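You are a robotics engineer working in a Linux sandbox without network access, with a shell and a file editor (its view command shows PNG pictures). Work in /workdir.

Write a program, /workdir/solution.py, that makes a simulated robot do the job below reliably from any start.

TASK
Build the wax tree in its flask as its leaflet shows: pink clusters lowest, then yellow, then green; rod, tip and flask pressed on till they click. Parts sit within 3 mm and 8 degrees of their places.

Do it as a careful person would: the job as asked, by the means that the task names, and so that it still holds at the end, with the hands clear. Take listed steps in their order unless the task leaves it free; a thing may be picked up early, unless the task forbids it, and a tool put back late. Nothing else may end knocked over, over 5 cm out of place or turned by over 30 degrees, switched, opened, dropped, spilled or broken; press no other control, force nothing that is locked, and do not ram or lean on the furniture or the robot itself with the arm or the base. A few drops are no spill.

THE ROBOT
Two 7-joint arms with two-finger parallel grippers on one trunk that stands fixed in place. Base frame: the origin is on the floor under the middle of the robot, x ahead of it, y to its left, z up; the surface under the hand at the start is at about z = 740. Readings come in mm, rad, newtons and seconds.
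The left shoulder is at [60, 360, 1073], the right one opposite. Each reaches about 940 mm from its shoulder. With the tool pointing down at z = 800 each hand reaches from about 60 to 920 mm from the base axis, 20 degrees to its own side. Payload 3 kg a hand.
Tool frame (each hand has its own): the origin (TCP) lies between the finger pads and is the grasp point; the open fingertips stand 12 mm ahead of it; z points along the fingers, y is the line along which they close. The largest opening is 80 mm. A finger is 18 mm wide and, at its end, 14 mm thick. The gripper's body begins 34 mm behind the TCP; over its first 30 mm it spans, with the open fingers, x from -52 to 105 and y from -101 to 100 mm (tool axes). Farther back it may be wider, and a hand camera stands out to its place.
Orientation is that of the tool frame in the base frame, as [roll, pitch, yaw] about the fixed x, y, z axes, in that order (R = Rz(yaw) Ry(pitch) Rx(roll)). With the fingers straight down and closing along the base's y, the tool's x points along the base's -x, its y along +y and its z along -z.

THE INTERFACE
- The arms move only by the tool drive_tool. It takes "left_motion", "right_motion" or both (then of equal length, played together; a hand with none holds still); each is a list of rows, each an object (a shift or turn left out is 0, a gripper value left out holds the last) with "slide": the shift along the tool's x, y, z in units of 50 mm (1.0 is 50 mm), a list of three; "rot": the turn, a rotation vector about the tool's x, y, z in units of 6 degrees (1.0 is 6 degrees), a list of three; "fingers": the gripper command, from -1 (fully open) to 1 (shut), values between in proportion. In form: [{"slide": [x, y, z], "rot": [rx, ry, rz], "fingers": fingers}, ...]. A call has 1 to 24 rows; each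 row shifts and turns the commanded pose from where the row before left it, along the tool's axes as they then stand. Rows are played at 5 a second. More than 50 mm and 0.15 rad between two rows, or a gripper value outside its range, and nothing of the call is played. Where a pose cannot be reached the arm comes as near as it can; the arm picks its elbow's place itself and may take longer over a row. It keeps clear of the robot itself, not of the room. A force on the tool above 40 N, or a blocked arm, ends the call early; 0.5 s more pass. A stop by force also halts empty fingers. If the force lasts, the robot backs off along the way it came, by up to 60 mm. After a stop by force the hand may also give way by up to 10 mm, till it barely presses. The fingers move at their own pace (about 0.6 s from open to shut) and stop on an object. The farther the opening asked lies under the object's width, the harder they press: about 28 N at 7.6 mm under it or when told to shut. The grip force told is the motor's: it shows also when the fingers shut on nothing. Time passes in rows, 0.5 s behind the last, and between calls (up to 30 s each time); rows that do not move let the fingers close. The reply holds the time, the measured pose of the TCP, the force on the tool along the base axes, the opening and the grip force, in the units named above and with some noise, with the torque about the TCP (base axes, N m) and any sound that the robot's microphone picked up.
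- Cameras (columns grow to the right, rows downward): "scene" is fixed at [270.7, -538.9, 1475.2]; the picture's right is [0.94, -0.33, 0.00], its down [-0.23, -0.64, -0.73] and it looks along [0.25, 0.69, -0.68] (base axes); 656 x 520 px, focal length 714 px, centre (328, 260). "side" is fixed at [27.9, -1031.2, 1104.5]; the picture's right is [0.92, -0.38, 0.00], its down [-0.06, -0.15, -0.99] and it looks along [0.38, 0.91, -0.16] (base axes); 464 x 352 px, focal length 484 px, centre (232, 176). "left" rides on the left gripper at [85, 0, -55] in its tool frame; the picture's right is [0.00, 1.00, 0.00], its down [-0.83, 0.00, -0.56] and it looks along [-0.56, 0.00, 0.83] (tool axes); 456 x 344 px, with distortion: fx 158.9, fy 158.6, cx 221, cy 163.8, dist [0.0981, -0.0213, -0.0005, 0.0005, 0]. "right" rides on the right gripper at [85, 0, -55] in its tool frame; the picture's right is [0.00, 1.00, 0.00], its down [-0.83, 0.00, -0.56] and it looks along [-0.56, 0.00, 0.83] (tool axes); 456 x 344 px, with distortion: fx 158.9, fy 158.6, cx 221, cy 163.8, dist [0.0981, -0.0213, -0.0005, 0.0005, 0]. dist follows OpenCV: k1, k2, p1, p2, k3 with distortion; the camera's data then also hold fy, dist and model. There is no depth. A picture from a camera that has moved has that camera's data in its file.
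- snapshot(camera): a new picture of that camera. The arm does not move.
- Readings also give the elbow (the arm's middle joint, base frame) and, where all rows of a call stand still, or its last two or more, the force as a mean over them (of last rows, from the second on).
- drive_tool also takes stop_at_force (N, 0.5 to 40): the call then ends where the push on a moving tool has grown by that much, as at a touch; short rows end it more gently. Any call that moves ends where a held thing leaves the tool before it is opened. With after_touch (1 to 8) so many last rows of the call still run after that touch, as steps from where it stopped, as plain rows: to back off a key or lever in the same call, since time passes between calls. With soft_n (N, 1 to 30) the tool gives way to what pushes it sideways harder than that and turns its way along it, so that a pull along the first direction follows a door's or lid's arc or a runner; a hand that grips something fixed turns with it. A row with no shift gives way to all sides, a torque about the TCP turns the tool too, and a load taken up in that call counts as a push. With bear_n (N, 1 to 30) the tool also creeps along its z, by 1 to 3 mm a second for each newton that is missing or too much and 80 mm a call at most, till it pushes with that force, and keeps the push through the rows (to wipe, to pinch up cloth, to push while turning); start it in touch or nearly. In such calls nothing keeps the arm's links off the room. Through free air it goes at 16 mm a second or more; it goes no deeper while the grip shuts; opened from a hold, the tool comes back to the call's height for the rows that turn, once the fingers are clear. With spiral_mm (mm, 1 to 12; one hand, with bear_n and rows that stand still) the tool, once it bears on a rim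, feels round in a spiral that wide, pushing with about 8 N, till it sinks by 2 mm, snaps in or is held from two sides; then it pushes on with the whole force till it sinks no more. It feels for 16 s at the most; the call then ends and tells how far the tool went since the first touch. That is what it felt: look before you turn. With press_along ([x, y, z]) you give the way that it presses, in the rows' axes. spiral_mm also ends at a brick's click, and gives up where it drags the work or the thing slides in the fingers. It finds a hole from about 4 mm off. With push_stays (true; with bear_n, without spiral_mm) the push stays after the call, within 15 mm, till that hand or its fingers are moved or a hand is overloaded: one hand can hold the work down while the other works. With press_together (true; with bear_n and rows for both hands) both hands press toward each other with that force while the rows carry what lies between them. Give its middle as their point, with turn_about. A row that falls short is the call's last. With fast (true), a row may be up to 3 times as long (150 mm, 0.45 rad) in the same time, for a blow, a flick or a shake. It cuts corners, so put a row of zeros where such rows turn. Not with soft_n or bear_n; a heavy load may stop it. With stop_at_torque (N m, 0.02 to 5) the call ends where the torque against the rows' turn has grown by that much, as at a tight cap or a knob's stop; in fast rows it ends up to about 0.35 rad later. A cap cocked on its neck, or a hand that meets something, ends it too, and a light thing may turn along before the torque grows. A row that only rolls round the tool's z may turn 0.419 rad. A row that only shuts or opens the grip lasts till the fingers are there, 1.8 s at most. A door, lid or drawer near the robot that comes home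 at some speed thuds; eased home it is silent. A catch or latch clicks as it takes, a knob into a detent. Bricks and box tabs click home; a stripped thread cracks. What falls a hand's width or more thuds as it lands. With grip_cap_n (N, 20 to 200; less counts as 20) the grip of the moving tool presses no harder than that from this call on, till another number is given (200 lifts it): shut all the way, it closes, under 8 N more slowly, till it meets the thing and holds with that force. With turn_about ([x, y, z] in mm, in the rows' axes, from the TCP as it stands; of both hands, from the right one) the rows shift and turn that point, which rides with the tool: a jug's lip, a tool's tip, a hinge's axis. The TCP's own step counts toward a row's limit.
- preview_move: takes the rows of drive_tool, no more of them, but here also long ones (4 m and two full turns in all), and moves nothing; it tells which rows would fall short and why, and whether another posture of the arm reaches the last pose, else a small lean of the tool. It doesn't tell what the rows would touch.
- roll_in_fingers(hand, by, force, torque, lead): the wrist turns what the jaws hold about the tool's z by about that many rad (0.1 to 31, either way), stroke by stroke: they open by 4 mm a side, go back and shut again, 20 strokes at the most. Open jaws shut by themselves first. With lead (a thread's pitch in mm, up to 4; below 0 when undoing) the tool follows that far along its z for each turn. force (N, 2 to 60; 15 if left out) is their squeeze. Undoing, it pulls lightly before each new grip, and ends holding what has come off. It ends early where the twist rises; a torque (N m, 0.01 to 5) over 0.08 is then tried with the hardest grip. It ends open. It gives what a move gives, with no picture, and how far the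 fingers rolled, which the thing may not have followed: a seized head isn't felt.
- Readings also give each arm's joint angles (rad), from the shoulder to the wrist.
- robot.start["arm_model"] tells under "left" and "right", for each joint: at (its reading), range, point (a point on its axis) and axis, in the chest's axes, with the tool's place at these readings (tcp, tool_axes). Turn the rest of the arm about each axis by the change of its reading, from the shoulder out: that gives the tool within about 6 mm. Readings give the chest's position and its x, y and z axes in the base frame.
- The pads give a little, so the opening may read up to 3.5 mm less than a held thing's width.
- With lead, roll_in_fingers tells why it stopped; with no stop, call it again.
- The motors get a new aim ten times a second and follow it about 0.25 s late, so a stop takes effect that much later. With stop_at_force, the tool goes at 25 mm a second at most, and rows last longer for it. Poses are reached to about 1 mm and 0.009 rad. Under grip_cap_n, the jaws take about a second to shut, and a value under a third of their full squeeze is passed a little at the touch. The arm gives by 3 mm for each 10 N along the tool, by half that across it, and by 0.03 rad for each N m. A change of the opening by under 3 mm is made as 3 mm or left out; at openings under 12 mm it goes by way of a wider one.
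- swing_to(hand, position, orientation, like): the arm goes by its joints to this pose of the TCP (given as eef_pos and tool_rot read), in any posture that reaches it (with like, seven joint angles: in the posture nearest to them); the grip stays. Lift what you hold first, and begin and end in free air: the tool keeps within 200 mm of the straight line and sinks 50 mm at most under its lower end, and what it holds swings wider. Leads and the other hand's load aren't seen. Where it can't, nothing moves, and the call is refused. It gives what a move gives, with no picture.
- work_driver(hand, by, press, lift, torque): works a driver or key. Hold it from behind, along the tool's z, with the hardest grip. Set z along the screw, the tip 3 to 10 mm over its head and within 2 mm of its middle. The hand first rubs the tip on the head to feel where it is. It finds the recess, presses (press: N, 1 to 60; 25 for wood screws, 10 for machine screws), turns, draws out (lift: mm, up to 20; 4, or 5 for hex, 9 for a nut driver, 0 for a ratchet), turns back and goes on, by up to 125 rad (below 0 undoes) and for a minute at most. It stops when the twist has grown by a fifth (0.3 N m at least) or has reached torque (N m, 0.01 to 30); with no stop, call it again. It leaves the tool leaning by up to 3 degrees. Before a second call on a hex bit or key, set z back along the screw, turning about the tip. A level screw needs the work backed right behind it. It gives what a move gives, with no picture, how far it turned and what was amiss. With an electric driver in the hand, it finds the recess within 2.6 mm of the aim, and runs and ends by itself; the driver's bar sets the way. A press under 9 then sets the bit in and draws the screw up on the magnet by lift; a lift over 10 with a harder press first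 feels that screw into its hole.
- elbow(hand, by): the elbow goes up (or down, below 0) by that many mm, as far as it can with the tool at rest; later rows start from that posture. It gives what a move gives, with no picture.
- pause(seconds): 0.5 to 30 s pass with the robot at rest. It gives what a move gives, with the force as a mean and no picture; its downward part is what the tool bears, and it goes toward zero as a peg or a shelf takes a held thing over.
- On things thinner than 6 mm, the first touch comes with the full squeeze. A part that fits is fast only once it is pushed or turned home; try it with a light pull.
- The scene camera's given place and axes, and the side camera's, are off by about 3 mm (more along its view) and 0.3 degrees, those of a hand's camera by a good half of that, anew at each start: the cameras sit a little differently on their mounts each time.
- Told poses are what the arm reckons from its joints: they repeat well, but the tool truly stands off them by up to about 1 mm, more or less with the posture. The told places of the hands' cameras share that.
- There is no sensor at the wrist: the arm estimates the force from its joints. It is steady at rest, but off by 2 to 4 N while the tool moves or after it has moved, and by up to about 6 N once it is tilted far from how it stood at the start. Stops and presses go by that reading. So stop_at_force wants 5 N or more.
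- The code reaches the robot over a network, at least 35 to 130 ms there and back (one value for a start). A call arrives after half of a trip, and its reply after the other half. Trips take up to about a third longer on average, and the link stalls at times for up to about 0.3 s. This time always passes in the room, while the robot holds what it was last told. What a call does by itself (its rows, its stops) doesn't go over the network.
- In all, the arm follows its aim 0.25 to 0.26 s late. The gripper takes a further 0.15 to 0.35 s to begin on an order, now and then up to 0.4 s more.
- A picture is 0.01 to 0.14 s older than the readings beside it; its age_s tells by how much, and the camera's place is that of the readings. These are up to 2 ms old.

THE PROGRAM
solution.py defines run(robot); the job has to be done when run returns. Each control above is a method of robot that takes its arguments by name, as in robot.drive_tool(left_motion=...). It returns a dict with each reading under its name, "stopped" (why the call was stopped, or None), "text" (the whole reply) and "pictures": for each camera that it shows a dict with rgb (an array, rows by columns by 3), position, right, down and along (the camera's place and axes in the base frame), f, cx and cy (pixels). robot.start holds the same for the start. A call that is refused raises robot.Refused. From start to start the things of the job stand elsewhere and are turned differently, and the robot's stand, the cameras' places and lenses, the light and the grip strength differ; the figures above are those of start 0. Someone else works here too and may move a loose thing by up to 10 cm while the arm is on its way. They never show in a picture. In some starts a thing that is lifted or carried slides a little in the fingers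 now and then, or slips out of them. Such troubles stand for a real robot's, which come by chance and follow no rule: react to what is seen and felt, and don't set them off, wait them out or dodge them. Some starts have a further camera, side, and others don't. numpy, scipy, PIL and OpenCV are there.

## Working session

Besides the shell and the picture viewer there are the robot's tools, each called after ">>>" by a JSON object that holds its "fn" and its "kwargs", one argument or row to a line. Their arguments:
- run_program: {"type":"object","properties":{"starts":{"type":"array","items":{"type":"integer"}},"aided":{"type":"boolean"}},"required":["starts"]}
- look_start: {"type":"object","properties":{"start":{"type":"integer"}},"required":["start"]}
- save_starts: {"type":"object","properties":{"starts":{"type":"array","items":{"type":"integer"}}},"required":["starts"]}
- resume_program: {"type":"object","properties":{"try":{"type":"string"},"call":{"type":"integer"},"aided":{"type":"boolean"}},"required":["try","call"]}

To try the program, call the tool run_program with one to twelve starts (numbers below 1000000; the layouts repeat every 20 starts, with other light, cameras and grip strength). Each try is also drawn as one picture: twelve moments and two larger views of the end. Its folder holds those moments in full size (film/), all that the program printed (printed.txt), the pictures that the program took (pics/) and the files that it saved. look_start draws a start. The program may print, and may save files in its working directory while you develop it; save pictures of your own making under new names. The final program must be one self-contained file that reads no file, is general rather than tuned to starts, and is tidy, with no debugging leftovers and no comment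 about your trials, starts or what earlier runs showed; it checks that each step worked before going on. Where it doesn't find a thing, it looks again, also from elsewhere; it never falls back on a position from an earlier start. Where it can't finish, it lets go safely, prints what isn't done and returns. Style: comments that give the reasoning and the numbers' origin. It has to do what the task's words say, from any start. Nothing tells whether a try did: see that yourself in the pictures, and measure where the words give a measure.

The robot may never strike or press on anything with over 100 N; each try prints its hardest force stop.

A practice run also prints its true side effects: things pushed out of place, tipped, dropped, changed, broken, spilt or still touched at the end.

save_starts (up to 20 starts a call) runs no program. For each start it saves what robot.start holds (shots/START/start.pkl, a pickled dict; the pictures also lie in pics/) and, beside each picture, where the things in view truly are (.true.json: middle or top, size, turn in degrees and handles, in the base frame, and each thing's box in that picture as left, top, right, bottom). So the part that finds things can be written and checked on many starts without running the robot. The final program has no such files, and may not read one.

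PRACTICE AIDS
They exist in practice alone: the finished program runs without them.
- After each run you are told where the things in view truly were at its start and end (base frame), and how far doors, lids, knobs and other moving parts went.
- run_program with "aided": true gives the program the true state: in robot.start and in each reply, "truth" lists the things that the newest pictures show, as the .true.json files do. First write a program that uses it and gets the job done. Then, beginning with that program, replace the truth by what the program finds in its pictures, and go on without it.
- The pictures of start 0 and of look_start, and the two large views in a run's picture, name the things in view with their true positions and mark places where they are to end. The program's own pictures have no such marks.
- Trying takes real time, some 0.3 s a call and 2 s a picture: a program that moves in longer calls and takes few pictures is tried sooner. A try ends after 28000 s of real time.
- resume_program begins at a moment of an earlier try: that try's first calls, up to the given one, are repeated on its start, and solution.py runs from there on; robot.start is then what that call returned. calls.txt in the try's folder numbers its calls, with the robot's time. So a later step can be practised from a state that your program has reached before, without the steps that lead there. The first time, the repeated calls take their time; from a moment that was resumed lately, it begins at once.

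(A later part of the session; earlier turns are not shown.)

```bash
cd /workdir; cp -r src src_054; cp solution.py solution_054.py; cat src/a_head.py src/b_shapes.py src/c_vision.py
```

```text
"""Builds the wax tree in its flask, in the order of the leaflet.

    1 base   2 rod, pressed in   3 two pink   4 two yellow   5 four green clusters,
    each a quarter turn from the one below   6 tip, pressed on   7 flask, pressed on   8 sleeve

Parts are found by fitting their outlines to the hand camera's pictures. Every grip is chosen from
many by its clearance from the other things, and every step is looked at before the next begins.
Lengths are in mm and angles in rad, in the base frame unless a comment says otherwise.
"""
import itertools
from typing import NamedTuple

import cv2
import numpy as np
from scipy import ndimage, optimize, stats
from scipy.spatial import ConvexHull, cKDTree
from scipy.spatial.transform import Rotation

TABLE = 740.0                      # height of the table top, given with the robot
UP = np.array([0.0, 0.0, 1.0])
DOWN = np.diag([-1.0, 1.0, -1.0])  # tool axes with the fingers down, closing along the base's y
deg = np.radians


class Unfinished(Exception):
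    """The job cannot go on."""


def turn(vector):
    return Rotation.from_rotvec(vector).as_matrix()


def turn_of(matrix):
    return Rotation.from_matrix(matrix).as_rotvec()


def wrap(angle, period=2 * np.pi):
    return (angle + period / 2) % period - period / 2


def pose(position, axes=np.eye(3)):
    frame = np.eye(4)
    frame[:3, :3], frame[:3, 3] = axes, position
    return frame


def shifted(frame, shift):
    return pose(shift) @ frame


def spun(frame, angle, about):
    """The frame turned about the vertical through that point."""
    return pose(about, turn(angle * UP)) @ shifted(frame, -about)


def place(frame, points):
    return points @ frame[:3, :3].T + frame[:3, 3]


def distance(frame, other):
    return np.linalg.norm((frame - other)[:3, 3])


def angle_between(frame, other):
    return np.linalg.norm(turn_of(frame[:3, :3].T @ other[:3, :3]))


def yaw_of(frame):
    return np.arctan2(frame[1, 0], frame[0, 0])


def hand_axes(yaw, pitch=0.0):
    """Fingers down and turned by yaw; a pitch above 0 leans the hand so that its camera rises."""
    return turn(yaw * UP) @ DOWN @ turn([0, pitch, 0])


# ---------------------------------------------------------------------------------------- shapes
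# A shape is a list of convex pieces, each given by its corners. The sizes are measured on the
# parts' coloured outlines. A part's origin is the middle of its foot; a cluster's long axis is its x.

def circle(radius, z, count=20):
    angles = np.arange(count) * 2 * np.pi / count
    return np.stack([radius * np.cos(angles), radius * np.sin(angles), np.full(count, z)], 1)


def cylinder(radius, foot, top, count=20):
    return np.vstack([circle(radius, foot, count), circle(radius, top, count)])


def lathed(profile, count):
    """A round body from (radius, height) pairs, in short pieces that bend with the lens."""
    return [np.vstack([circle(*low, count), circle(*high, count)])
            for low, high in zip(profile, profile[1:])]


def tube(outer, inner, height, count):
    rings = np.stack([circle(r, z, count) for r in (outer, inner) for z in (0, height)], 1)
    return [np.vstack([rings[i - 1], rings[i]]) for i in range(count)]


def box(xs, ys, zs):
    return np.array(list(itertools.product(xs, ys, zs)), float)


def upright_disc(middle, radius, thickness):
    return cylinder(radius, -thickness / 2, thickness / 2, 12)[:, [0, 2, 1]] + middle


def ball(middle, radius):
    return np.vstack([circle(radius * np.cos(a), radius * np.sin(a), 10)
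                      for a in deg([-70, -35, 0, 35, 70])]) + middle


def cluster(pattern, angles):
    """A hub with a fan of like patterns on either side."""
    return tube(8.5, 5.75, 11, 12) + [piece @ turn(deg(side + angle) * UP).T
                                      for side in (0, 180) for angle in angles for piece in pattern]


STALK = box((8, 14), (-0.8, 0.8), (4.7, 6.3))
HOOK = [box((9, 14.2), (-1.2, 1.2), (0.6, 10.7)), box((13, 17.6), (-1.1, 1.1), (1, 4.5)),
        box((17, 23.5), (-0.2, 0.2), (3.6, 4.2))]
HUB, ROD_LENGTH, FLASK_LENGTH, FLASK_RADIUS = 11.0, 111.0, 126.0, 30.0
CLUSTERS = ('pink', 'yellow', 'green')
SHAPES = {
    'pink': cluster([STALK, ball([17.6, 0, 6], 5.8)], (-31, 0, 31)),
    'yellow': cluster([STALK, upright_disc([17.4, 0, 6.1], 4.6, 2.7)], (-35, -11.7, 11.7, 35)),
    'green': cluster(HOOK, (-36.5, -18.2, 0, 18.2, 36.5)),
    'base': [cylinder(36.6, 2.2, 14.8, 32)],
    'rod': [cylinder(4.5, 0, 10, 12), cylinder(7.3, 10, 15.3)]      # stub and collar
    + lathed([(4.85, z) for z in [*np.arange(14, 103, HUB), 107.5]] + [(3.5, ROD_LENGTH)], 12),
    'tip': [cylinder(8.2, 0, 12.3)],
    'flask': lathed([(FLASK_RADIUS, z) for z in np.linspace(0, FLASK_LENGTH, 10)], 28),
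    'sleeve': tube(32.3, 28.8, 34, 24),
    # A flask that stands mirrors the table. All that shows of it is its bright upper rim.
    'rim': [piece + (FLASK_LENGTH - 0.3) * UP for piece in tube(FLASK_RADIUS, 28, 0.3, 36)],
}


def finger_shape(opening):
    """The two fingers in the tool's axes: a pad, and an arm that slopes out to the body."""
    finger = [box((-9, 9), (0, 14), (-6, 12)),
              np.vstack([box((-9, 9), (1, 15), (-4,)), box((-11, 11), (8, 27), (-34,))])]
    return [(piece + [0, opening / 2, 0]) * [1, side, 1] for piece in finger for side in (1, -1)]


BODY = [np.vstack([box((-18, 18), (-102, 102), (-34,)), box((-31, 31), (-102, 102), (-80, -100))]),
        box((-52, -28), (-15, 15), (-82, -45)),                                  # plug
        box((74, 110), (-18, 18), (-82, -46)),                                   # camera
        np.vstack([box((25,), (-9, 9), (-99, -91)), box((80,), (-9, 9), (-74, -66))]),  # its stalk
        box((-30, 30), (0, 90), (-150, -110)),                                   # wrist socket
        cylinder(48, -265, -100, 8)]                                             # wrist


# ---------------------------------------------------------------------------------------- vision
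# Colours are told by their tint against the table's: (log red/green, log blue/green) less that of
# the table in the same picture, which takes out the light and the camera's cast. For each wax or
# rubber colour: the range of the tint's direction in degrees, and the strengths over which a pixel
# goes from table to part. Measured tints: pink (0.7, 0), red (1.35, -0.3), orange (1, -1),
# yellow (0.45, -1.3), green (-0.55, -0.7), and GREY for steel, black rubber and the walls.
TINTS = {'pink': (-25, 25, 0.25, 0.6), 'rod': (-30, 10, 0.4, 1.0), 'tip': (-30, 10, 0.4, 1.0),
         'sleeve': (-56, -32, 0.45, 0.95), 'yellow': (-92, -54, 0.35, 0.9),
         'green': (-165, -102, 0.15, 0.65)}
GREY = np.array([0.26, -0.22])
ALIKE = [{'pink', 'rod', 'tip'}, {'base', 'flask'}]    # too near in tint to be told apart at an edge


def ramp(value, low, high):
    return np.clip((value - low) / (high - low), 0, 1).astype(np.float32)


class Part:
    """A part of the kit and where it is. state: 'loose', 'held' or 'built'."""

    def __init__(self, kind, frame, shape=None):
        self.kind, self.frame, self.state = kind, frame, 'loose'
        self.own_shape = shape

    @property
    def shape(self):
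        """The pieces that can be seen: a rod that stands has its stub in a hole."""
        stands = self.kind == 'rod' and self.state != 'held' and self.frame[2, 2] > 0.7
        return self.own_shape or SHAPES[self.kind][int(stands):]

    def lies(self):
        return abs(self.frame[2, 2]) < 0.5

    def outline(self):
        """A copy to fit to pictures."""
        if self.kind == 'flask' and not self.lies():
            return Part('rim', self.frame)
        return Part(self.kind, self.frame, self.shape)

    def pieces(self):
        return [place(self.frame, piece) for piece in self.shape]

    def corners(self):
        return place(self.frame, np.vstack(self.shape))

    def middle(self):
        own = np.vstack(self.shape)
        return place(self.frame, (own.min(0) + own.max(0)) / 2)


class View:
    """One picture of a hand camera, with the fingers masked."""

    def __init__(self, picture, tool, opening, mount):
        self.picture, self.masks, self.scenery = picture, {}, {}
        self.size = np.array(picture['rgb'].shape[1::-1])
        self.remount(mount)
        hand = [place(tool, piece) for piece in finger_shape(opening)]
        self.open = cv2.dilate(self.draw(hand), np.ones((5, 5))) == 0
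        palm = self.project(place(tool, box((18,), (-100, -50, 0, 50, 100), (-34,))))
        self.open[int(palm[:, 1].min()) - 6:] = False

        # The table is the commonest bluish tint among what lies below the camera.
        logs = np.log(picture['rgb'].astype(np.float32) + 4)
        tint, shade = logs[..., [0, 2]] - logs[..., 1:2], logs.mean(2)
        bluish = self.open & (tint[..., 1] - tint[..., 0] > 0.12) & (tint[..., 1] > 0.02)
        bluish = bluish if bluish.any() else self.open
        counts, us, vs = np.histogram2d(*tint[bluish].T, bins=60, range=[[-0.8, 0.4], [-0.4, 0.8]])
        i, j = np.unravel_index(ndimage.gaussian_filter(counts, 1).argmax(), counts.shape)
        table = self.open & (np.linalg.norm(tint - [us[i] + 0.01, vs[j] + 0.01], axis=2) < 0.08)
        table = table if table.any() else bluish
        self.tint = tint - np.median(tint[table], axis=0)
        self.shade = shade - np.median(shade[table])

    def remount(self, mount):
        """mount: the camera's shift and turn from its told place, in its own axes."""
        told = np.array([self.picture[name] for name in ('right', 'down', 'along')], float)
        self.position = np.asarray(self.picture['position']) + mount[:3] @ told
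        self.axes = turn(mount[3:]) @ told

    def project(self, points):
        camera = self.picture
        local = (points - self.position) @ self.axes.T
        # What lies far outside the picture is drawn in to where the lens model still holds.
        depth = np.maximum(local[..., 2], np.hypot(local[..., 0], local[..., 1]) / 1.9 + 1e-6)
        x, y = local[..., 0] / depth, local[..., 1] / depth
        k1, k2, p1, p2, k3 = camera.get('dist', np.zeros(5))
        rr = x * x + y * y
        gain = 1 + rr * (k1 + rr * (k2 + rr * k3))
        x, y = (x * gain + 2 * p1 * x * y + p2 * (rr + 2 * x * x),
                y * gain + p1 * (rr + 2 * y * y) + 2 * p2 * x * y)
        return np.stack([camera['f'] * x + camera['cx'],
                         camera.get('fy', camera['f']) * y + camera['cy']], -1)

    def draw(self, pieces, corner=(0, 0), size=None, fine=1):
        """How far the pieces cover each pixel of a window, drawn `fine` times finer."""
        width, height = self.size if size is None else size
        canvas = np.zeros((height * fine, width * fine), np.uint8)
        if pieces:
            pixels = (self.project(np.vstack(pieces)) - corner + 0.5) * fine - 0.5
            pixels = np.round(pixels * 16).astype(np.int32)
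            for piece in np.split(pixels, np.cumsum([len(piece) for piece in pieces])[:-1]):
                cv2.fillConvexPoly(canvas, cv2.convexHull(piece), 255, shift=4)
        canvas = cv2.resize(canvas, (int(width), int(height)), interpolation=cv2.INTER_AREA)
        return canvas.astype(np.float32) / 255

    def mask(self, kind):
        """For each pixel, from 0 to 1, how far it has the colour of that kind of part."""
        if kind not in self.masks:
            strength = np.linalg.norm(self.tint, axis=2)
            if kind in TINTS:
                first, last, low, high = TINTS[kind]
                hue = np.degrees(np.arctan2(self.tint[..., 1], self.tint[..., 0]))
                mask = ramp(strength, low, high) * ramp(np.minimum(hue - first, last - hue), -2, 3)
                if kind == 'pink':      # red is a stronger pink that leans to yellow
                    mask *= 1 - ramp(strength, 0.9, 1.1) * ramp(hue, -4, -8)
            elif kind == 'rim':
                ridge = cv2.morphologyEx(self.shade, cv2.MORPH_TOPHAT, np.ones((9, 9)))
                mask = ramp(ridge, 0.15, 0.45) * ramp(np.linalg.norm(self.tint - GREY, axis=2), 0.4, 0.3)
            elif kind == 'table':
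                mask = ramp(strength, 0.16, 0.08)
            else:
                grey = ramp(np.linalg.norm(self.tint - GREY, axis=2), 0.27, 0.13)
                mask = grey * ramp(self.shade, -0.15, -0.4) if kind == 'base' else grey
            self.masks[kind] = mask * self.open
        return self.masks[kind]

    def sample(self, image, points):
        """The image's values where the points show; 0 outside of it."""
        pixels = self.project(points)
        return ndimage.map_coordinates(image.astype(np.float32),
                                       [pixels[..., 1], pixels[..., 0]], order=1)


class Window:
    """The piece of a view round one part, without what may hide the part or be taken for it."""

    def __init__(self, view, part, others, reach):
        self.view, self.shape = view, part.shape
        corners = part.corners()
        pixels = view.project(corners)
        self.scale = view.picture['f'] / np.linalg.norm(part.middle() - view.position)   # px a mm
        border = reach * self.scale + 4
        self.corner = np.clip(pixels.min(0) - border, 0, view.size - 2).astype(int)
        end = np.clip(pixels.max(0) + border, self.corner + 2, view.size).astype(int)
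        self.size = end - self.corner
        self.fine = int(np.clip(320 // self.size.max(), 2, 5))
        alike = next((kinds for kinds in ALIKE if part.kind in kinds), {part.kind})
        # Its like on the tree overlap it too much to be masked, so they are drawn with it.
        kin = [other for other in others if other is not part and other.kind == part.kind
               and other.state == 'built' and other.kind in CLUSTERS]
        hiding = [piece for other in others if other is not part and other not in kin
                  and (other.kind in alike or other.corners()[:, 2].max() > corners[:, 2].min() + 3)
                  for piece in other.pieces()]
        hiding += view.scenery.get(part.kind, [])
        area = np.s_[self.corner[1]:end[1], self.corner[0]:end[0]]
        hidden = cv2.dilate(view.draw(hiding, self.corner, self.size), np.ones((5, 5))) > 0
        self.known = (view.open[area] & ~hidden).astype(np.float32)
        self.colour = view.mask(part.kind)[area] * self.known
        whole = np.ptp(pixels, axis=0).prod()
        framed = np.ptp(np.clip(pixels, 0, view.size), axis=0).prod() / max(whole, 1)
        alone = view.draw(part.pieces(), self.corner, self.size, self.fine)
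        self.seen = framed * (alone * self.known).sum() / max(alone.sum(), 1)
        self.kin = view.draw([piece for other in kin for piece in other.pieces()],
                             self.corner, self.size, self.fine)

    def drawn(self, frame):
        pieces = [place(frame, piece) for piece in self.shape]
        return np.maximum(self.view.draw(pieces, self.corner, self.size, self.fine), self.kin)

    def misfit(self, frame, blur):
        return cv2.GaussianBlur(self.drawn(frame) * self.known - self.colour, (0, 0), blur).ravel()

    def overlap(self, frame):
        """Common area of outline and colour over their mean area: 1 for a perfect fit."""
        drawn, colour = (cv2.GaussianBlur(image, (0, 0), 1.0)
                         for image in (self.drawn(frame) * self.known, self.colour))
        return 2 * np.minimum(drawn, colour).sum() / max(drawn.sum() + colour.sum(), 1)


def fit(part, views, others, free='xyw', reach=6.0):
    """Moves the part till its outline covers its colour in the views. Returns the overlap,
    or None where no view shows enough of it.

    free: x, y, z for shifts along and u, v, w for turns about the base axes.
    reach: about how far the part may be off.
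    """
    windows = [Window(view, part, others, reach) for view in views]
    windows = [window for window in windows if window.seen > 0.3]
    if not windows:
        return None
    scale = max(window.scale for window in windows)
    middle, radius = part.middle(), np.ptp(part.corners(), axis=0).max() / 2
    # A step of one unit moves the outline by about half a pixel.
    units = np.diag([1, 1, 1, 1 / radius, 1 / radius, 1 / radius]) * 0.5 / scale
    units = units[['xyzuvw'.index(name) for name in free]]

    def moved(steps):
        change = steps @ units
        return pose(middle + change[:3], turn(change[3:])) @ shifted(part.frame, -middle)

    def misfit(steps, blur):
        return np.concatenate([window.misfit(moved(steps), blur) for window in windows])

    steps = np.zeros(len(free))
    for blur in (max(1.5, reach * scale / 2), 1.0):       # Gauss-Newton, blurred at first
        for _ in range(6):
            rest = misfit(steps, blur)
            slopes = np.stack([misfit(steps + unit, blur) - misfit(steps - unit, blur)
                               for unit in np.eye(len(free))], 1) / 2
            normal = slopes.T @ slopes
            step = np.linalg.solve(normal + np.eye(len(free)) * (1e-3 * normal.max() + 1e-6),
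                                   -slopes.T @ rest)
            steps += np.clip(step, -4 * blur, 4 * blur)
            if np.abs(step).max() < 0.15 * blur:
                break
    part.frame = moved(steps)
    return float(np.average([window.overlap(part.frame) for window in windows],
                            weights=[window.seen * window.scale for window in windows]))


# For each cluster seen from above: the ring in which its patterns show as spokes, and differences
# of red, green and blue that are all above 0 for its colour alone.
SPOKES = {'pink': ((18, 23), [(1, -1, 0), (0, -0.7, 1)]), 'yellow': ((18, 23), [(0, 1, -1), (1, 0, -1)]),
          'green': ((15, 24), [(-1, 1, 0), (0, 1, -1)])}


def match_turns(part, view, others, play):
    """How well a view down the rod agrees with that cluster turned by each of -90 to 89 degrees,
    how well it agrees with the cluster not being there, and how far off its place the cluster
    seems to be. That is tried up to `play` mm each way: 1 mm off, the spokes no longer match."""
    radii, mixes = SPOKES[part.kind]
    ring = place(part.frame, np.stack([circle(radius, 5, 360) for radius in np.linspace(*radii, 10)]))

    def cover(other):
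        return view.sample(view.draw(other.pieces(), fine=3), ring)

    def spokes(image):
        image = ndimage.gaussian_filter1d(image, 1.2, mode='wrap')
        pattern = ((image - np.average(image, 1, known + 1e-6)[:, None]) * known).ravel()
        return pattern / (np.linalg.norm(pattern) + 1e-9)

    known, kin = view.sample(view.open, ring), np.zeros(ring.shape[:2])
    for other in others:
        levels = (other.corners()[:, 2].max() - part.corners()[:, 2].max()) / HUB
        if other.kind == part.kind and other is not part:
            kin = np.maximum(kin, cover(other) * 1.6 ** levels)     # each lies in the shade of the next
        elif levels > 0.5:
            known *= ndimage.minimum_filter1d(1 - cover(other), 5, mode='wrap')
    colour = np.maximum((view.picture['rgb'] @ np.transpose(mixes)).min(2), 0)
    steps = np.arange(-play, play + 0.1, 0.5)
    shifts = box(steps, steps, (0,))
    seen = np.array([spokes(view.sample(colour, ring + shift)) for shift in shifts])
    own = np.maximum(cover(part), np.roll(cover(part), 180, 1))
    matches = np.array([seen @ spokes(np.maximum(np.roll(own, angle, 1), kin)) for angle in range(-90, 90)])
    return matches.max(1), (seen @ spokes(kin)).max(), shifts[matches.max(0).argmax()]


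def calibrate(views, parts):
    """The camera's offset on its mount: that which makes the views agree on the small parts."""
    marks = [part for part in parts if part.kind in ('pink', 'yellow', 'green', 'tip')]
    sightings = []
    for view, (index, mark) in itertools.product(views, enumerate(marks)):
        probe = Part(mark.kind, mark.frame)
        others = [part for part in parts if part is not mark]
        if Window(view, probe, others, 0).seen > 0.95 and fit(probe, [view], others, 'xy') > 0.6:
            sightings.append((view, index, view.project(probe.middle())))
    middles = np.array([mark.middle() for mark in marks])

    def misfit(values):
        for view in views:
            view.remount(values[:6])
        points = middles + np.pad(values[6:].reshape(-1, 2), ((0, 0), (0, 1)))
        errors = [(view.project(points[index]) - pixel) / 0.3 for view, index, pixel in sightings]
        # The mount is told to be off by some 2 mm and 0.2 degrees.
        return np.concatenate(errors + [values[:3] / 2, values[3:6] / deg(0.3), values[6:] / 10])

    return optimize.least_squares(misfit, np.zeros(6 + 2 * len(marks)), loss='soft_l1',
                                  x_scale='jac').x[:6]
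```

```bash
cd /workdir; cat src/d_room.py src/e_arm.py src/f_plan.py
```

```text
# ------------------------------------------------------------------------------------------ room
CELL = 5.0
GRID = np.stack(np.meshgrid(np.arange(150, 1150, CELL), np.arange(-550, 800, CELL), [0.0],
                            indexing='ij'), -1)[:, :, 0]
LEAFLET_LEAN = 0.543            # the leaflets stand like tents, 265 high, their faces leaning 144 back
LEAFLET_WIDTH = 420.0
KIT_WIDTH = 800.0               # this kit lies within that of the table's left end; another follows


class Room:
    """What stays where it is: the table's edges, the wall, the leaflets and other people's things."""

    def __init__(self, views):
        ground = GRID + TABLE * UP
        free = np.max([view.sample(view.mask('table'), ground) for view in views], axis=0) > 0.5
        xs, ys = GRID[:, 0, 0], GRID[0, :, 1]
        rows = np.flatnonzero(free[:, (ys > 0) & (ys < 400)].mean(1) > 0.5)
        if len(rows) < 40:
            raise Unfinished('the table is not in view')
        self.front = xs[rows[0]]
        self.left = ys[np.flatnonzero(free[rows[5]:rows[35]].mean(0) > 0.5)[-1]]
        self.wall = self.left + 15      # the table stands that far off the wall

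        # The other kit's leaflet begins where the table is hidden for a depth of 100.
        ahead = ndimage.maximum_filter1d(free[:, ys < self.left - KIT_WIDTH].mean(1), 21, origin=-10)
        self.back = xs[rows[35] + np.argmax(ahead[rows[35]:] < 0.3)] - CELL

        # This kit's leaflet may stand nearer and askew. It hides over half of a band of 700.
        band = (ys < self.left) & (ys > self.left - 700)
        foot = rows[35] + np.argmax(free[rows[35]:, band].mean(1) < 0.55)
        strip = free[foot - 7:foot + 7, band]
        edge = strip[0] & ~strip[-1]
        across, depth = ys[band][edge], xs[foot - 7] + CELL * (strip[:, edge].sum(0) - 0.5)
        skew, start = stats.theilslopes(depth, across, method='joint')[:2]
        hidden = 1.0 * (~free[foot + 8] & (ys < self.left))
        middle = ys[band][ndimage.uniform_filter1d(hidden, int(LEAFLET_WIDTH / CELL))[band].argmax()]
        self.leaflet = pose([start + skew * middle, middle, TABLE], turn(-skew * UP))
        self.things = np.zeros((0, 3))

    def gap(self, points):
        """How far the hull of these points stays from the wall and the leaflets."""
        face = np.array([-1, 0, LEAFLET_LEAN]) / np.hypot(1, LEAFLET_LEAN)
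        local = place(np.linalg.inv(self.leaflet), points)
        # It is enough that one of the planes through the leaflet's slanting edges lies between.
        leaflet = max((np.cos(a) * local @ face + np.sin(a) * local[:, 1]).min()
                      - abs(np.sin(a)) * (LEAFLET_WIDTH / 2 + 10) for a in deg(np.arange(-90, 91, 30)))
        return min(leaflet, ((points - [self.back, 0, TABLE]) @ face).min(), self.wall - points[:, 1].max())

    def inside(self, points, margin=0.0):
        """Whether the points are over the open table, by that margin."""
        x, y, local = points[..., 0], points[..., 1], place(np.linalg.inv(self.leaflet), points)
        beside = np.maximum(-local[..., 0], abs(local[..., 1]) - LEAFLET_WIDTH / 2)
        return np.min([x - self.front, self.back - x, self.left - y, beside], axis=0) > margin

    def scenery(self):
        """For each kind of part, tiles that cover what else has its colour:
        the wall and the leaflets are grey, and the floor is green."""
        ys = np.arange(-900, self.left + 300, 50)
        back = [box((self.back - 4, self.back + 200), (y - 25, y + 25), (TABLE,)) for y in ys]
        left = [box((x - 25, x + 25), (self.left, self.left + 150), (TABLE,))
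                for x in np.arange(self.front, 1100, 50)]
        front = [box((x - 100, x), (y - 25, y + 25), (TABLE,)) for y in ys
                 for x in self.front + 3 - np.arange(0, 400, 100)]
        face = self.leaflet @ pose([-4, 0, 0], turn([0, np.arctan(LEAFLET_LEAN), 0]))
        leaflet = [place(face, box((0,), (y, y + 55), (z, z + 75)))
                   for y in np.arange(-220, 220, 55) for z in np.arange(0, 300, 75)]
        return {'base': back + left + leaflet, 'flask': back + left + leaflet, 'green': front}

    def map_things(self, views, parts):
        """The tops of all that is neither table nor kit: columns end where a view sees past them."""
        hulls = [part.corners() for part in parts]
        kit = [cv2.dilate(view.draw(hulls), np.ones((7, 7))) > 0 for view in views]
        columns = GRID[self.inside(GRID, 30)] + TABLE * UP
        tops = []
        for height in np.arange(2, 200, 6):
            points = columns + height * UP
            past = np.max([view.sample(view.mask('table'), points) for view in views], axis=0)
            strange = np.sum([view.sample(view.open & ~known, points)
                              for view, known in zip(views, kit)], axis=0)
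            solid = (past < 0.5) & (strange > 1.5)
            if height > 2:
                tops.append(points[~solid] - 3 * UP)
            columns = columns[solid]
        self.things = np.vstack(tops + [columns + 200 * UP])


LYING = {'flask': pose([-FLASK_LENGTH / 2, 0, FLASK_RADIUS], turn([0, np.pi / 2, 0])),
         'rod': pose([-ROD_LENGTH / 2, 0, 8.9], turn([0, deg(92), 0]))}      # propped on its collar
# The ways in which each kind may rest on the table, the usual one first: its frame about the spot,
# the heights at which its colour shows there, about how far that spreads, and the least overlap of
# a find. True finds give 0.7 to 0.95; the other kit's grey plate gives a lying flask up to 0.8.
RESTS = {**dict.fromkeys(CLUSTERS, [(np.eye(4), (6,), 14, 0.55)]),
         'base': [(np.eye(4), (6,), 28, 0.7)],
         'tip': [(np.eye(4), (8,), 6, 0.55)],
         'sleeve': [(np.eye(4), (17,), 32, 0.55)],
         'rod': [(pose(10 * UP), (35, 55, 75, 95, 115), 4, 0.55),      # its holder's floor is 10 thick
                 (LYING['rod'], (5,), 30, 0.6)],
         'flask': [(LYING['flask'], (FLASK_RADIUS,), 24, 0.83), (np.eye(4), (FLASK_LENGTH,), 40, 0.5)]}


def candidates(kind, heights, spread, views, room):
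    """Places on the table where the views agree on the colour of that kind, the best first."""
    colour, shown = (sum(view.sample(image(view), GRID + (TABLE + height) * UP)
                         for view in views for height in heights)
                     for image in (lambda view: view.mask(kind), lambda view: view.open))
    area = room.inside(GRID, 5) & (GRID[..., 1] > room.left - KIT_WIDTH)
    agreed = np.where(room.inside(GRID), colour / np.maximum(shown, 1), 0)
    score = ndimage.gaussian_filter(agreed, 0.6 * spread / CELL)
    if kind == 'rim':
        ring = np.abs(np.hypot(*np.mgrid[-7:8, -7:8]) * CELL - FLASK_RADIUS + 1) < 3
        score = 3 * (ndimage.correlate(agreed, ring / ring.sum()) - score)
    peaks = area & (score == ndimage.maximum_filter(score, 7)) & (score > 0.12)
    return GRID[peaks][np.argsort(-score[peaks])] + TABLE * UP


def free_axes(part):
    """What a fit can tell of a part on the table: a round part that stands has no turn to it."""
    return 'xyw' if part.kind in CLUSTERS or part.lies() else 'xy'


def fit_at(part, spot, views, others):
    """Fits the part, whose frame is given about the spot. Returns the mean overlap."""
    yaws = deg(np.arange(0, 180, 22.5)) if 'w' in free_axes(part) else [0]
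    frames = [pose(spot, turn(yaw * UP)) @ part.frame for yaw in yaws]
    part.frame = frames[0]
    windows = [Window(view, part, others, 70 if part.lies() else 15) for view in views]
    part.frame = max(frames, key=lambda frame: sum(window.overlap(frame) for window in windows))
    fit(part, views, others, free_axes(part), 12)
    if part.kind == 'rod' and part.lies():      # only its collar tells which end is which
        ends = [Part('rod', part.frame), Part('rod', spun(part.frame, np.pi, part.middle()))]
        part.frame = max(ends, key=lambda end: fit(end, views, others, 'xyw', 3) or 0).frame
    windows = [Window(view, part, others, 12) for view in views]
    overlaps = [window.overlap(part.frame) for window in windows if window.seen > 0.55]
    return np.mean(overlaps) if len(overlaps) > 1 else 0


def find(kind, count, views, room, others):
    """Up to `count` parts of that kind, the best fits first."""
    parts = []
    for rest, heights, spread, least in RESTS[kind]:
        found = []
        shows = Part(kind, rest).outline().kind
        for spot in candidates(shows, heights, spread, views, room)[:count + 3]:
            probe = Part(kind, rest).outline()
            overlap = fit_at(probe, spot, views, others)
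            if overlap > least and room.inside(probe.middle(), 5):
                found.append((overlap, Part(kind, probe.frame)))
        for _, part in sorted(found, key=lambda entry: -entry[0]):
            if all(np.linalg.norm(part.middle() - other.middle()) > 20 for other in parts):
                parts.append(part)
        if parts:
            break
    return parts[:count]


# ------------------------------------------------------------------------------------------- arm
class Retry(Exception):
    """Something is not as it was thought to be: look round again and begin the step anew."""


class Arm:
    """One arm: its kinematics, its moves, its jaws and what they hold."""

    def __init__(self, robot, side):
        self.robot, self.side = robot, side
        model = robot.start['arm_model'][side]
        chest = pose(robot.start['chest position'], np.transpose(robot.start['chest axes']))
        self.zero, self.limits = np.array(model['at']), np.array(model['range'])
        self.axes = np.array(model['axis']) @ chest[:3, :3].T
        self.axes /= np.linalg.norm(self.axes, axis=1, keepdims=True)
        self.pivots = place(chest, np.array(model['point']))
        self.zero_tool = chest @ pose(model['tcp'], Rotation.from_matrix(
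            np.transpose(model['tool_axes'])).as_matrix())
        self.mount = np.zeros(6)    # the camera's offset, see calibrate()
        self.wall = np.inf          # y of the wall on the left
        self.load = {}              # held part -> its frame in the tool's axes
        self.clicked = False
        self.taken = None           # the tool's pose and the opening when the load was taken
        self.read(robot.start)

    def links(self, joints):
        """How each link has moved from where the arm's model has it."""
        frames, frame = [], np.eye(4)
        for axes, pivot in zip(turn(self.axes * (joints - self.zero)[:, None]), self.pivots):
            frame = frame @ pose(pivot - axes @ pivot, axes)
            frames.append(frame)
        return frames

    def tool_at(self, joints):
        return self.links(joints)[-1] @ self.zero_tool

    def forearm(self, joints):
        """Middles of balls of 55 that hold the forearm's ends, both of which bulge to its left."""
        links = self.links(joints)
        return np.vstack([place(links[3], self.pivots[3] + np.outer([0, 85], self.axes[3])),
                          place(links[4], self.pivots[5] + np.outer([0, 80], self.axes[5]))])

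    def slack(self, joints):
        """How far the nearest joint is from the end of its useful range.
        The arm is stretched at an elbow of 0.47; with the forearm rolled far it moves badly."""
        return min(*(joints - self.limits[:, 0] - 0.05), *(self.limits[:, 1] - joints - 0.05),
                   joints[3] - 0.52, 1.56 - abs(joints[4]))

    def reach(self, tool, joints, fixed=None):
        """Moves all joints but the fixed one as little as may be till the tool has that pose.
        Returns them, or None where the pose is out of reach."""
        joints = joints.copy()
        for _ in range(40):
            links = np.array(self.links(joints))
            now = links[-1] @ self.zero_tool
            error = np.append((tool - now)[:3, 3] / 300, turn_of(tool[:3, :3] @ now[:3, :3].T))
            if np.abs(error).max() < 3e-4:
                return joints if self.slack(joints) > 0 else None
            axes = np.einsum('ijk,ik->ij', links[:, :3, :3], self.axes)
            levers = now[:3, 3] - np.einsum('ijk,ik->ij', links[:, :3, :3], self.pivots) - links[:, :3, 3]
            slopes = np.hstack([np.cross(axes, levers) / 300, axes]) * (np.arange(7) != fixed)[:, None]
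            step = np.linalg.solve(slopes @ slopes.T + 1e-3 * np.eye(7), slopes @ error)
            joints += step / max(1, np.abs(step).max() / 0.4)
        return None

    def solve(self, tool):
        """Joint angles for the tool's pose with the elbow straight up, or None if out of reach."""
        offset = tool[:3, 3] - self.pivots[0]
        bearing = np.arctan2(offset[1], offset[0])
        middle = self.limits[6].mean()
        roll = wrap(np.arctan2(-tool[0, 1], tool[1, 1]) - bearing - middle) + middle
        joints = self.reach(tool, np.array([-bearing, 0.4, 0, 1.9, 0, 0.9, roll]), fixed=2)
        lack = 0 if joints is None else self.forearm(joints)[:, 1].max() + 80 - self.wall
        if lack > 0:
            # Near the wall the elbow swings inward, which turns the bulge back by 110 mm a rad.
            swung = joints + np.array([1.0, 0.2, -1.0, 0, 0, 0, -min(lack / 110, 0.6)])
            swung = self.reach(tool, swung, fixed=6)
            joints = joints if swung is None else swung
        return joints

    def read(self, reply):
        axes = Rotation.from_euler('xyz', reply[self.side + '_tool_rot']).as_matrix()
        self.tool = pose(reply[self.side + '_eef_pos'], axes)
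        self.joints = np.array(reply[self.side + '_joint angles'])
        self.opening = reply[self.side + '_gripper_width']
        self.squeeze = reply[self.side + '_grip_force']
        self.clicked |= any(line.startswith('heard') and ('snap' in line or 'click' in line)
                            for line in reply['text'].splitlines())
        for part, hold in self.load.items():
            part.frame = self.tool @ hold
        return reply['stopped']

    def carrying(self, frame, height=0.0):
        """The tool's pose that has the held part at that frame, or that much over it."""
        hold, = self.load.values()
        return shifted(frame @ np.linalg.inv(hold), height * UP)

    def drive(self, rows, **options):
        """Plays the rows; returns why they were stopped, or None."""
        for first in range(0, len(rows), 24):
            motion = {self.side + '_motion': rows[first:first + 24]}
            stopped = self.read(self.robot.drive_tool(**motion, **options))
            if stopped:
                return stopped
        return None

    def slide(self, target, pace=20.0, **options):
        """Goes straight to the pose, `pace` mm a row, and comes to rest there.

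        The rows are reckoned from the measured pose, so a second slide takes out what the first
        one left. Returns why the move was stopped, or None.
        """
        shift, axes = (target - self.tool)[:3, 3], self.tool[:3, :3]
        swing = turn_of(axes.T @ target[:3, :3])
        count = int(np.ceil(max(np.linalg.norm(shift) / pace, np.linalg.norm(swing) / 0.1, 1)))
        rows = [{'slide': ((axes @ turn(swing * i / count)).T @ shift / count / 50).tolist(),
                 'rot': (swing / count / deg(6)).tolist()} for i in range(count)]
        return self.drive(rows + [{}], **options)

    def go(self, target, pace=20.0, within=3.0, **options):
        """A slide that has to end within that many mm of the pose."""
        for _ in range(4):
            stopped = self.slide(target, pace, **options)
            if stopped:
                raise Retry(stopped)
            miss = distance(target, self.tool)
            if max(miss, 60 * angle_between(target, self.tool)) < within:
                return
        if miss > within + 1.5:
            raise Retry(f'the {self.side} hand stays {miss:.0f} mm short of its aim')

    def swing(self, joints):
        """Goes by the joints, which unlike rows leaves the elbow where it was planned."""
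        target = self.tool_at(joints)
        try:
            stopped = self.read(self.robot.swing_to(
                hand=self.side, position=target[:3, 3].tolist(), like=joints.tolist(),
                orientation=Rotation.from_matrix(target[:3, :3]).as_euler('xyz').tolist()))
        except self.robot.Refused:
            stopped = None
            for between in np.linspace(self.joints, joints, 5)[1:]:
                stopped = stopped or self.slide(self.tool_at(between), 30)
        if stopped:
            raise Retry(stopped)

    def push_home(self):
        """Presses down ever harder till there is a click. Returns whether there was one.

        Push fits take 5 to 25 N, and the arm's estimate of its force is off by up to 6 N.
        """
        down = (-UP @ self.tool[:3, :3]).tolist()
        for force in (12, 18, 24, 30):
            if not self.clicked:
                self.drive([{}] * 6, bear_n=force, press_along=down)
        if not self.clicked:
            self.slide(shifted(self.tool, -14 * UP), 1, stop_at_force=36)
        return self.clicked

    def jaws(self, opening):
        row = {'fingers': float(np.clip(1 - opening / 40, -1, 1))}
        if self.drive([row]):       # a stop may have halted the fingers
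            self.drive([row])

    def clamp(self, width, soft):
        """Grips with the full force, or a soft thing by 8 mm. Returns whether the jaws met it."""
        self.jaws(width - 8 if soft else 0)
        return self.squeeze > 5 and max(width - (7 if soft else 4), 2) < self.opening < width + 2

    def pinch(self, width):
        """Grips wax with 1 to 4 N. Returns whether the jaws met it.

        Wax cracks under the 20 N that come once the opening asked is 1 mm under its width. The
        jaws' least step is 3 mm, though, and is made for an order of 2: so from 2 mm over the
        width an order for just the width takes them in by that 1 mm without asking for it.
        """
        for attempt in range(4):
            self.jaws(width + 2.0 - 0.4 * attempt)
            if self.squeeze < 1.0:
                self.jaws(max(self.opening - 2.2, width - 0.7 - 0.3 * attempt))
            if self.squeeze >= 0.7:
                return True
            self.jaws(width + 6)
        return False


# -------------------------------------------------------------------------------------- planning
# Where the jaws meet a cluster: its length as they read it, and the turns from its long axis at
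# which they close on the tips of its patterns just as they do along that axis.
SPANS = {'pink': (46.2, (0, -32, 32)), 'yellow': (45.0, (0, -24, 24)),
         'green': (46.8, (0, -18, 18, -36, 36))}
HUB_WIDTH = 16.55
YAWS = deg(np.arange(0, 360, 15))


class Grip(NamedTuple):
    """A way to take a part. One that is not good only serves to put the part down elsewhere."""
    cost: float
    frame: np.ndarray       # the part's frame, or one that is the same by the part's symmetry
    hold: np.ndarray        # that frame in the tool's axes
    width: float
    opening: float
    good: bool

    def tool(self):
        return self.frame @ np.linalg.inv(self.hold)

    def arc(self):
        """For a flask taken by its end: the tool's poses as it tilts the flask up on its foot.
        The table bears the foot all the way; in the air the flask would droop in the pads."""
        axis = self.frame[:3, 2]
        if not self.good or abs(axis[2]) > 0.5 or self.width != 2 * FLASK_RADIUS:
            return []
        edge = self.frame[:3, 3] - FLASK_RADIUS * UP
        about_edge = shifted(self.tool(), -edge)
        return [pose(edge + UP * min(1, angle), turn(np.cross(axis, UP) * angle)) @ about_edge
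                for angle in deg(np.arange(15, 91, 15))]


def grips(part):
    """All ways to take the part where it is."""
    kind = part.kind

    def grip(cost, frame, height, at, yaw, pitch, width, good=False):
        """The tool, turned so in that frame, with its point `at` on the part's axis."""
        axes, good = hand_axes(yaw, deg(pitch)), good or pitch == 0
        hold = np.linalg.inv(pose(height * UP - axes @ at, axes))
        opening = min(width + (9 if kind in CLUSTERS else 20), 80)
        return Grip(cost + abs(pitch) / 5 + 20 * (not good), frame, hold, width, opening, good)

    if kind in CLUSTERS:
        length, turns = SPANS[kind]
        for yaw in (0, np.pi):
            for off, pitch in itertools.product(turns, (0, 8, -8, 15, -15, 22, -22, 30, -30)):
                # The fingertips stay 1.5 to 2 off the table; leaning pads take hold near their low corner.
                yield grip(abs(off) / 10, part.frame, 2.6 if pitch else 2, (-pitch / 4, 0, 12),
                           yaw + deg(90 + off), pitch, length)
            if kind != 'green':     # the green hooks would wedge on an upright pad
                yield grip(6, part.frame, 2, (0, 0, 12), yaw, 0, HUB_WIDTH)
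            # Only the pads' corners go down between the fans. That leaves 3 mm to the green hooks,
            # which would crack in the jaws, so there it is the last resort.
            for off, pitch in itertools.product((0,) if kind == 'green' else (0, 12, -12), (26, 32, 38)):
                yield grip(25 if kind == 'green' else 5 + abs(off) / 3, part.frame, 7.3, (-5.5, 0, 12),
                           yaw + deg(off), pitch, HUB_WIDTH)
    elif kind == 'flask' and part.lies():
        # Rolled by more than 17 degrees round the flask, the lower finger would meet the table.
        for end, roll in itertools.product((part.frame[:3, 2], -part.frame[:3, 2]), (0, 10, -10, 17, -17)):
            axes = np.stack([-UP, np.cross(end, -UP), end], 1) @ turn(deg(roll) * UP)
            frame = pose(part.middle() - end * FLASK_LENGTH / 2, axes)
            # Leaning out over one end, the hand can stand the flask up by leaning the other way.
            for pitch in (-45, -55, -65):
                yield grip(abs(roll) / 3, frame, FLASK_LENGTH - 13, (0, 0, 2), 0, pitch, 60, True)
            for pitch, height in itertools.product((-76, -90), (63, 83, 43)):
                yield grip(abs(roll) / 3 + abs(height - 63) / 4, frame, height, (0, 0, 6), 0, pitch, 60)
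    elif kind == 'flask':
        # Closing across the last grip, whose jaws have centred the flask the other way.
        for yaw in YAWS:
            yield grip(8 * abs(np.cos(yaw)), part.frame, 110, (0, 0, 0), yaw, 0, 60)
    elif part.lies():
        # A rod that has fallen goes into the base with the hand level and the camera on top.
        for height in (84, 70, 56):
            yield grip((84 - height) / 4, part.frame, height, (0, 0, 8), np.pi, 90, 10, True)
            yield grip(abs(height - 56) / 4, part.frame, height, (0, 0, 8), 0, -90, 10)
    else:
        # The rod is taken as deep as the palm allows, and the soft sleeve by its wall.
        height, at, width, pitches = {
            'rod': (84, (0, 0, 0), 10, (0,)), 'tip': (3, (0, 0, 12), 16.6, (0, 15, 30, -15)),
            'base': (5, (0, 0, 12), 73, (0, 15)), 'sleeve': (27, (0, 30, 0), 5, (0, 15, -15))}[kind]
        for yaw, pitch in itertools.product(YAWS, pitches):
            yield grip(0, part.frame, height + abs(pitch) / 8, at, yaw, pitch, width)


def twist_tools(middle, yaw, pitches):
    """Poses for pinching a cluster on the rod by its length."""
    return [pose(middle, hand_axes(yaw + side, deg(pitch))) @ pose([0, 0, -7])
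            for side in (np.pi / 2, -np.pi / 2) for pitch in pitches]


def hand_pieces(opening, load):
    """(piece in the tool's axes, room that it needs) for the hand and what it holds."""
    near = finger_shape(opening) + [place(hold, np.vstack(part.shape)) for part, hold in load.items()]
    return [(piece, 2.5) for piece in near] + [(piece, 7.0) for piece in BODY]


def wall_gap(arm, joints, tool, pieces, room):
    """Room to spare toward the wall and the leaflet, for the hand and the forearm."""
    corners = place(tool, np.vstack([piece for piece, _ in pieces]))
    return min(room.gap(corners), room.gap(arm.forearm(joints)) - 55) - 7


def things_gap(tool, pieces, tops):
    """Room to spare toward the table and toward the points `tops`, from there upward."""
    gap = place(tool, np.vstack(BODY))[:, 2].min() - TABLE - 7
    for piece, margin in pieces:
        corners = place(tool, piece)
        near = tops[np.all((tops > corners.min(0) - 25), axis=1)
                    & np.all(tops[:, :2] < corners[:, :2].max(0) + 25, axis=1)]
        if gap >= 0 and len(near):
            faces = ConvexHull(np.vstack([corners, corners + 400 * UP])).equations
            gap = min(gap, (near @ faces[:, :3].T + faces[:, 3]).max(1).min() - margin)
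    return gap


def clearance(arm, tool, opening, load, room, tops, then=()):
    """Room to spare, in mm, for the hand to come straight down to the pose; below 0 it can't.

    tops: points on all that it must not touch. then: poses that it has to pass next.
    """
    pieces, gap, joints = hand_pieces(opening, load), np.inf, None
    way = [shifted(tool, height * UP) for height in np.linspace(max(TABLE + 190 - tool[2, 3], 80), 0, 4)]
    if len(then):
        way += [*then, shifted(then[-1], 60 * UP), shifted(then[-1], 120 * UP)]
    for step in way:
        joints = arm.solve(step) if joints is None else arm.reach(step, joints)
        if joints is None or arm.slack(joints) < 0.07:     # a closer look may still turn the aim
            return -np.inf
        gap = min(gap, wall_gap(arm, joints, step, pieces, room))
    for step in (tool, *then):
        gap = min(gap, things_gap(step, pieces, tops)) if gap >= 0 else gap
    return gap


def grip_gap(arm, grip, room, tops):
    """The clearance of a grip, and of the place where it stands a flask up."""
    arc = grip.arc()
    if arc:
        foot = (arc[-1] @ grip.hold)[:3, 3]
        if not room.inside(foot, 50) or np.linalg.norm((tops - foot)[:, :2], axis=1).min() < 45:
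            return -1
    return clearance(arm, grip.tool(), grip.opening, {}, room, tops, arc)


def cheapest(options, gap_of):
    """Of (cost, option) pairs the one that is cheapest once tight room counts; None if none fits."""
    best, least = None, np.inf
    for cost, option in sorted(options, key=lambda pair: pair[0]):
        if cost >= least:
            break
        gap = gap_of(*option)
        cost += max(0, 10 - gap)
        if gap >= 0 and cost < least:
            best, least = option, cost
    return best
```

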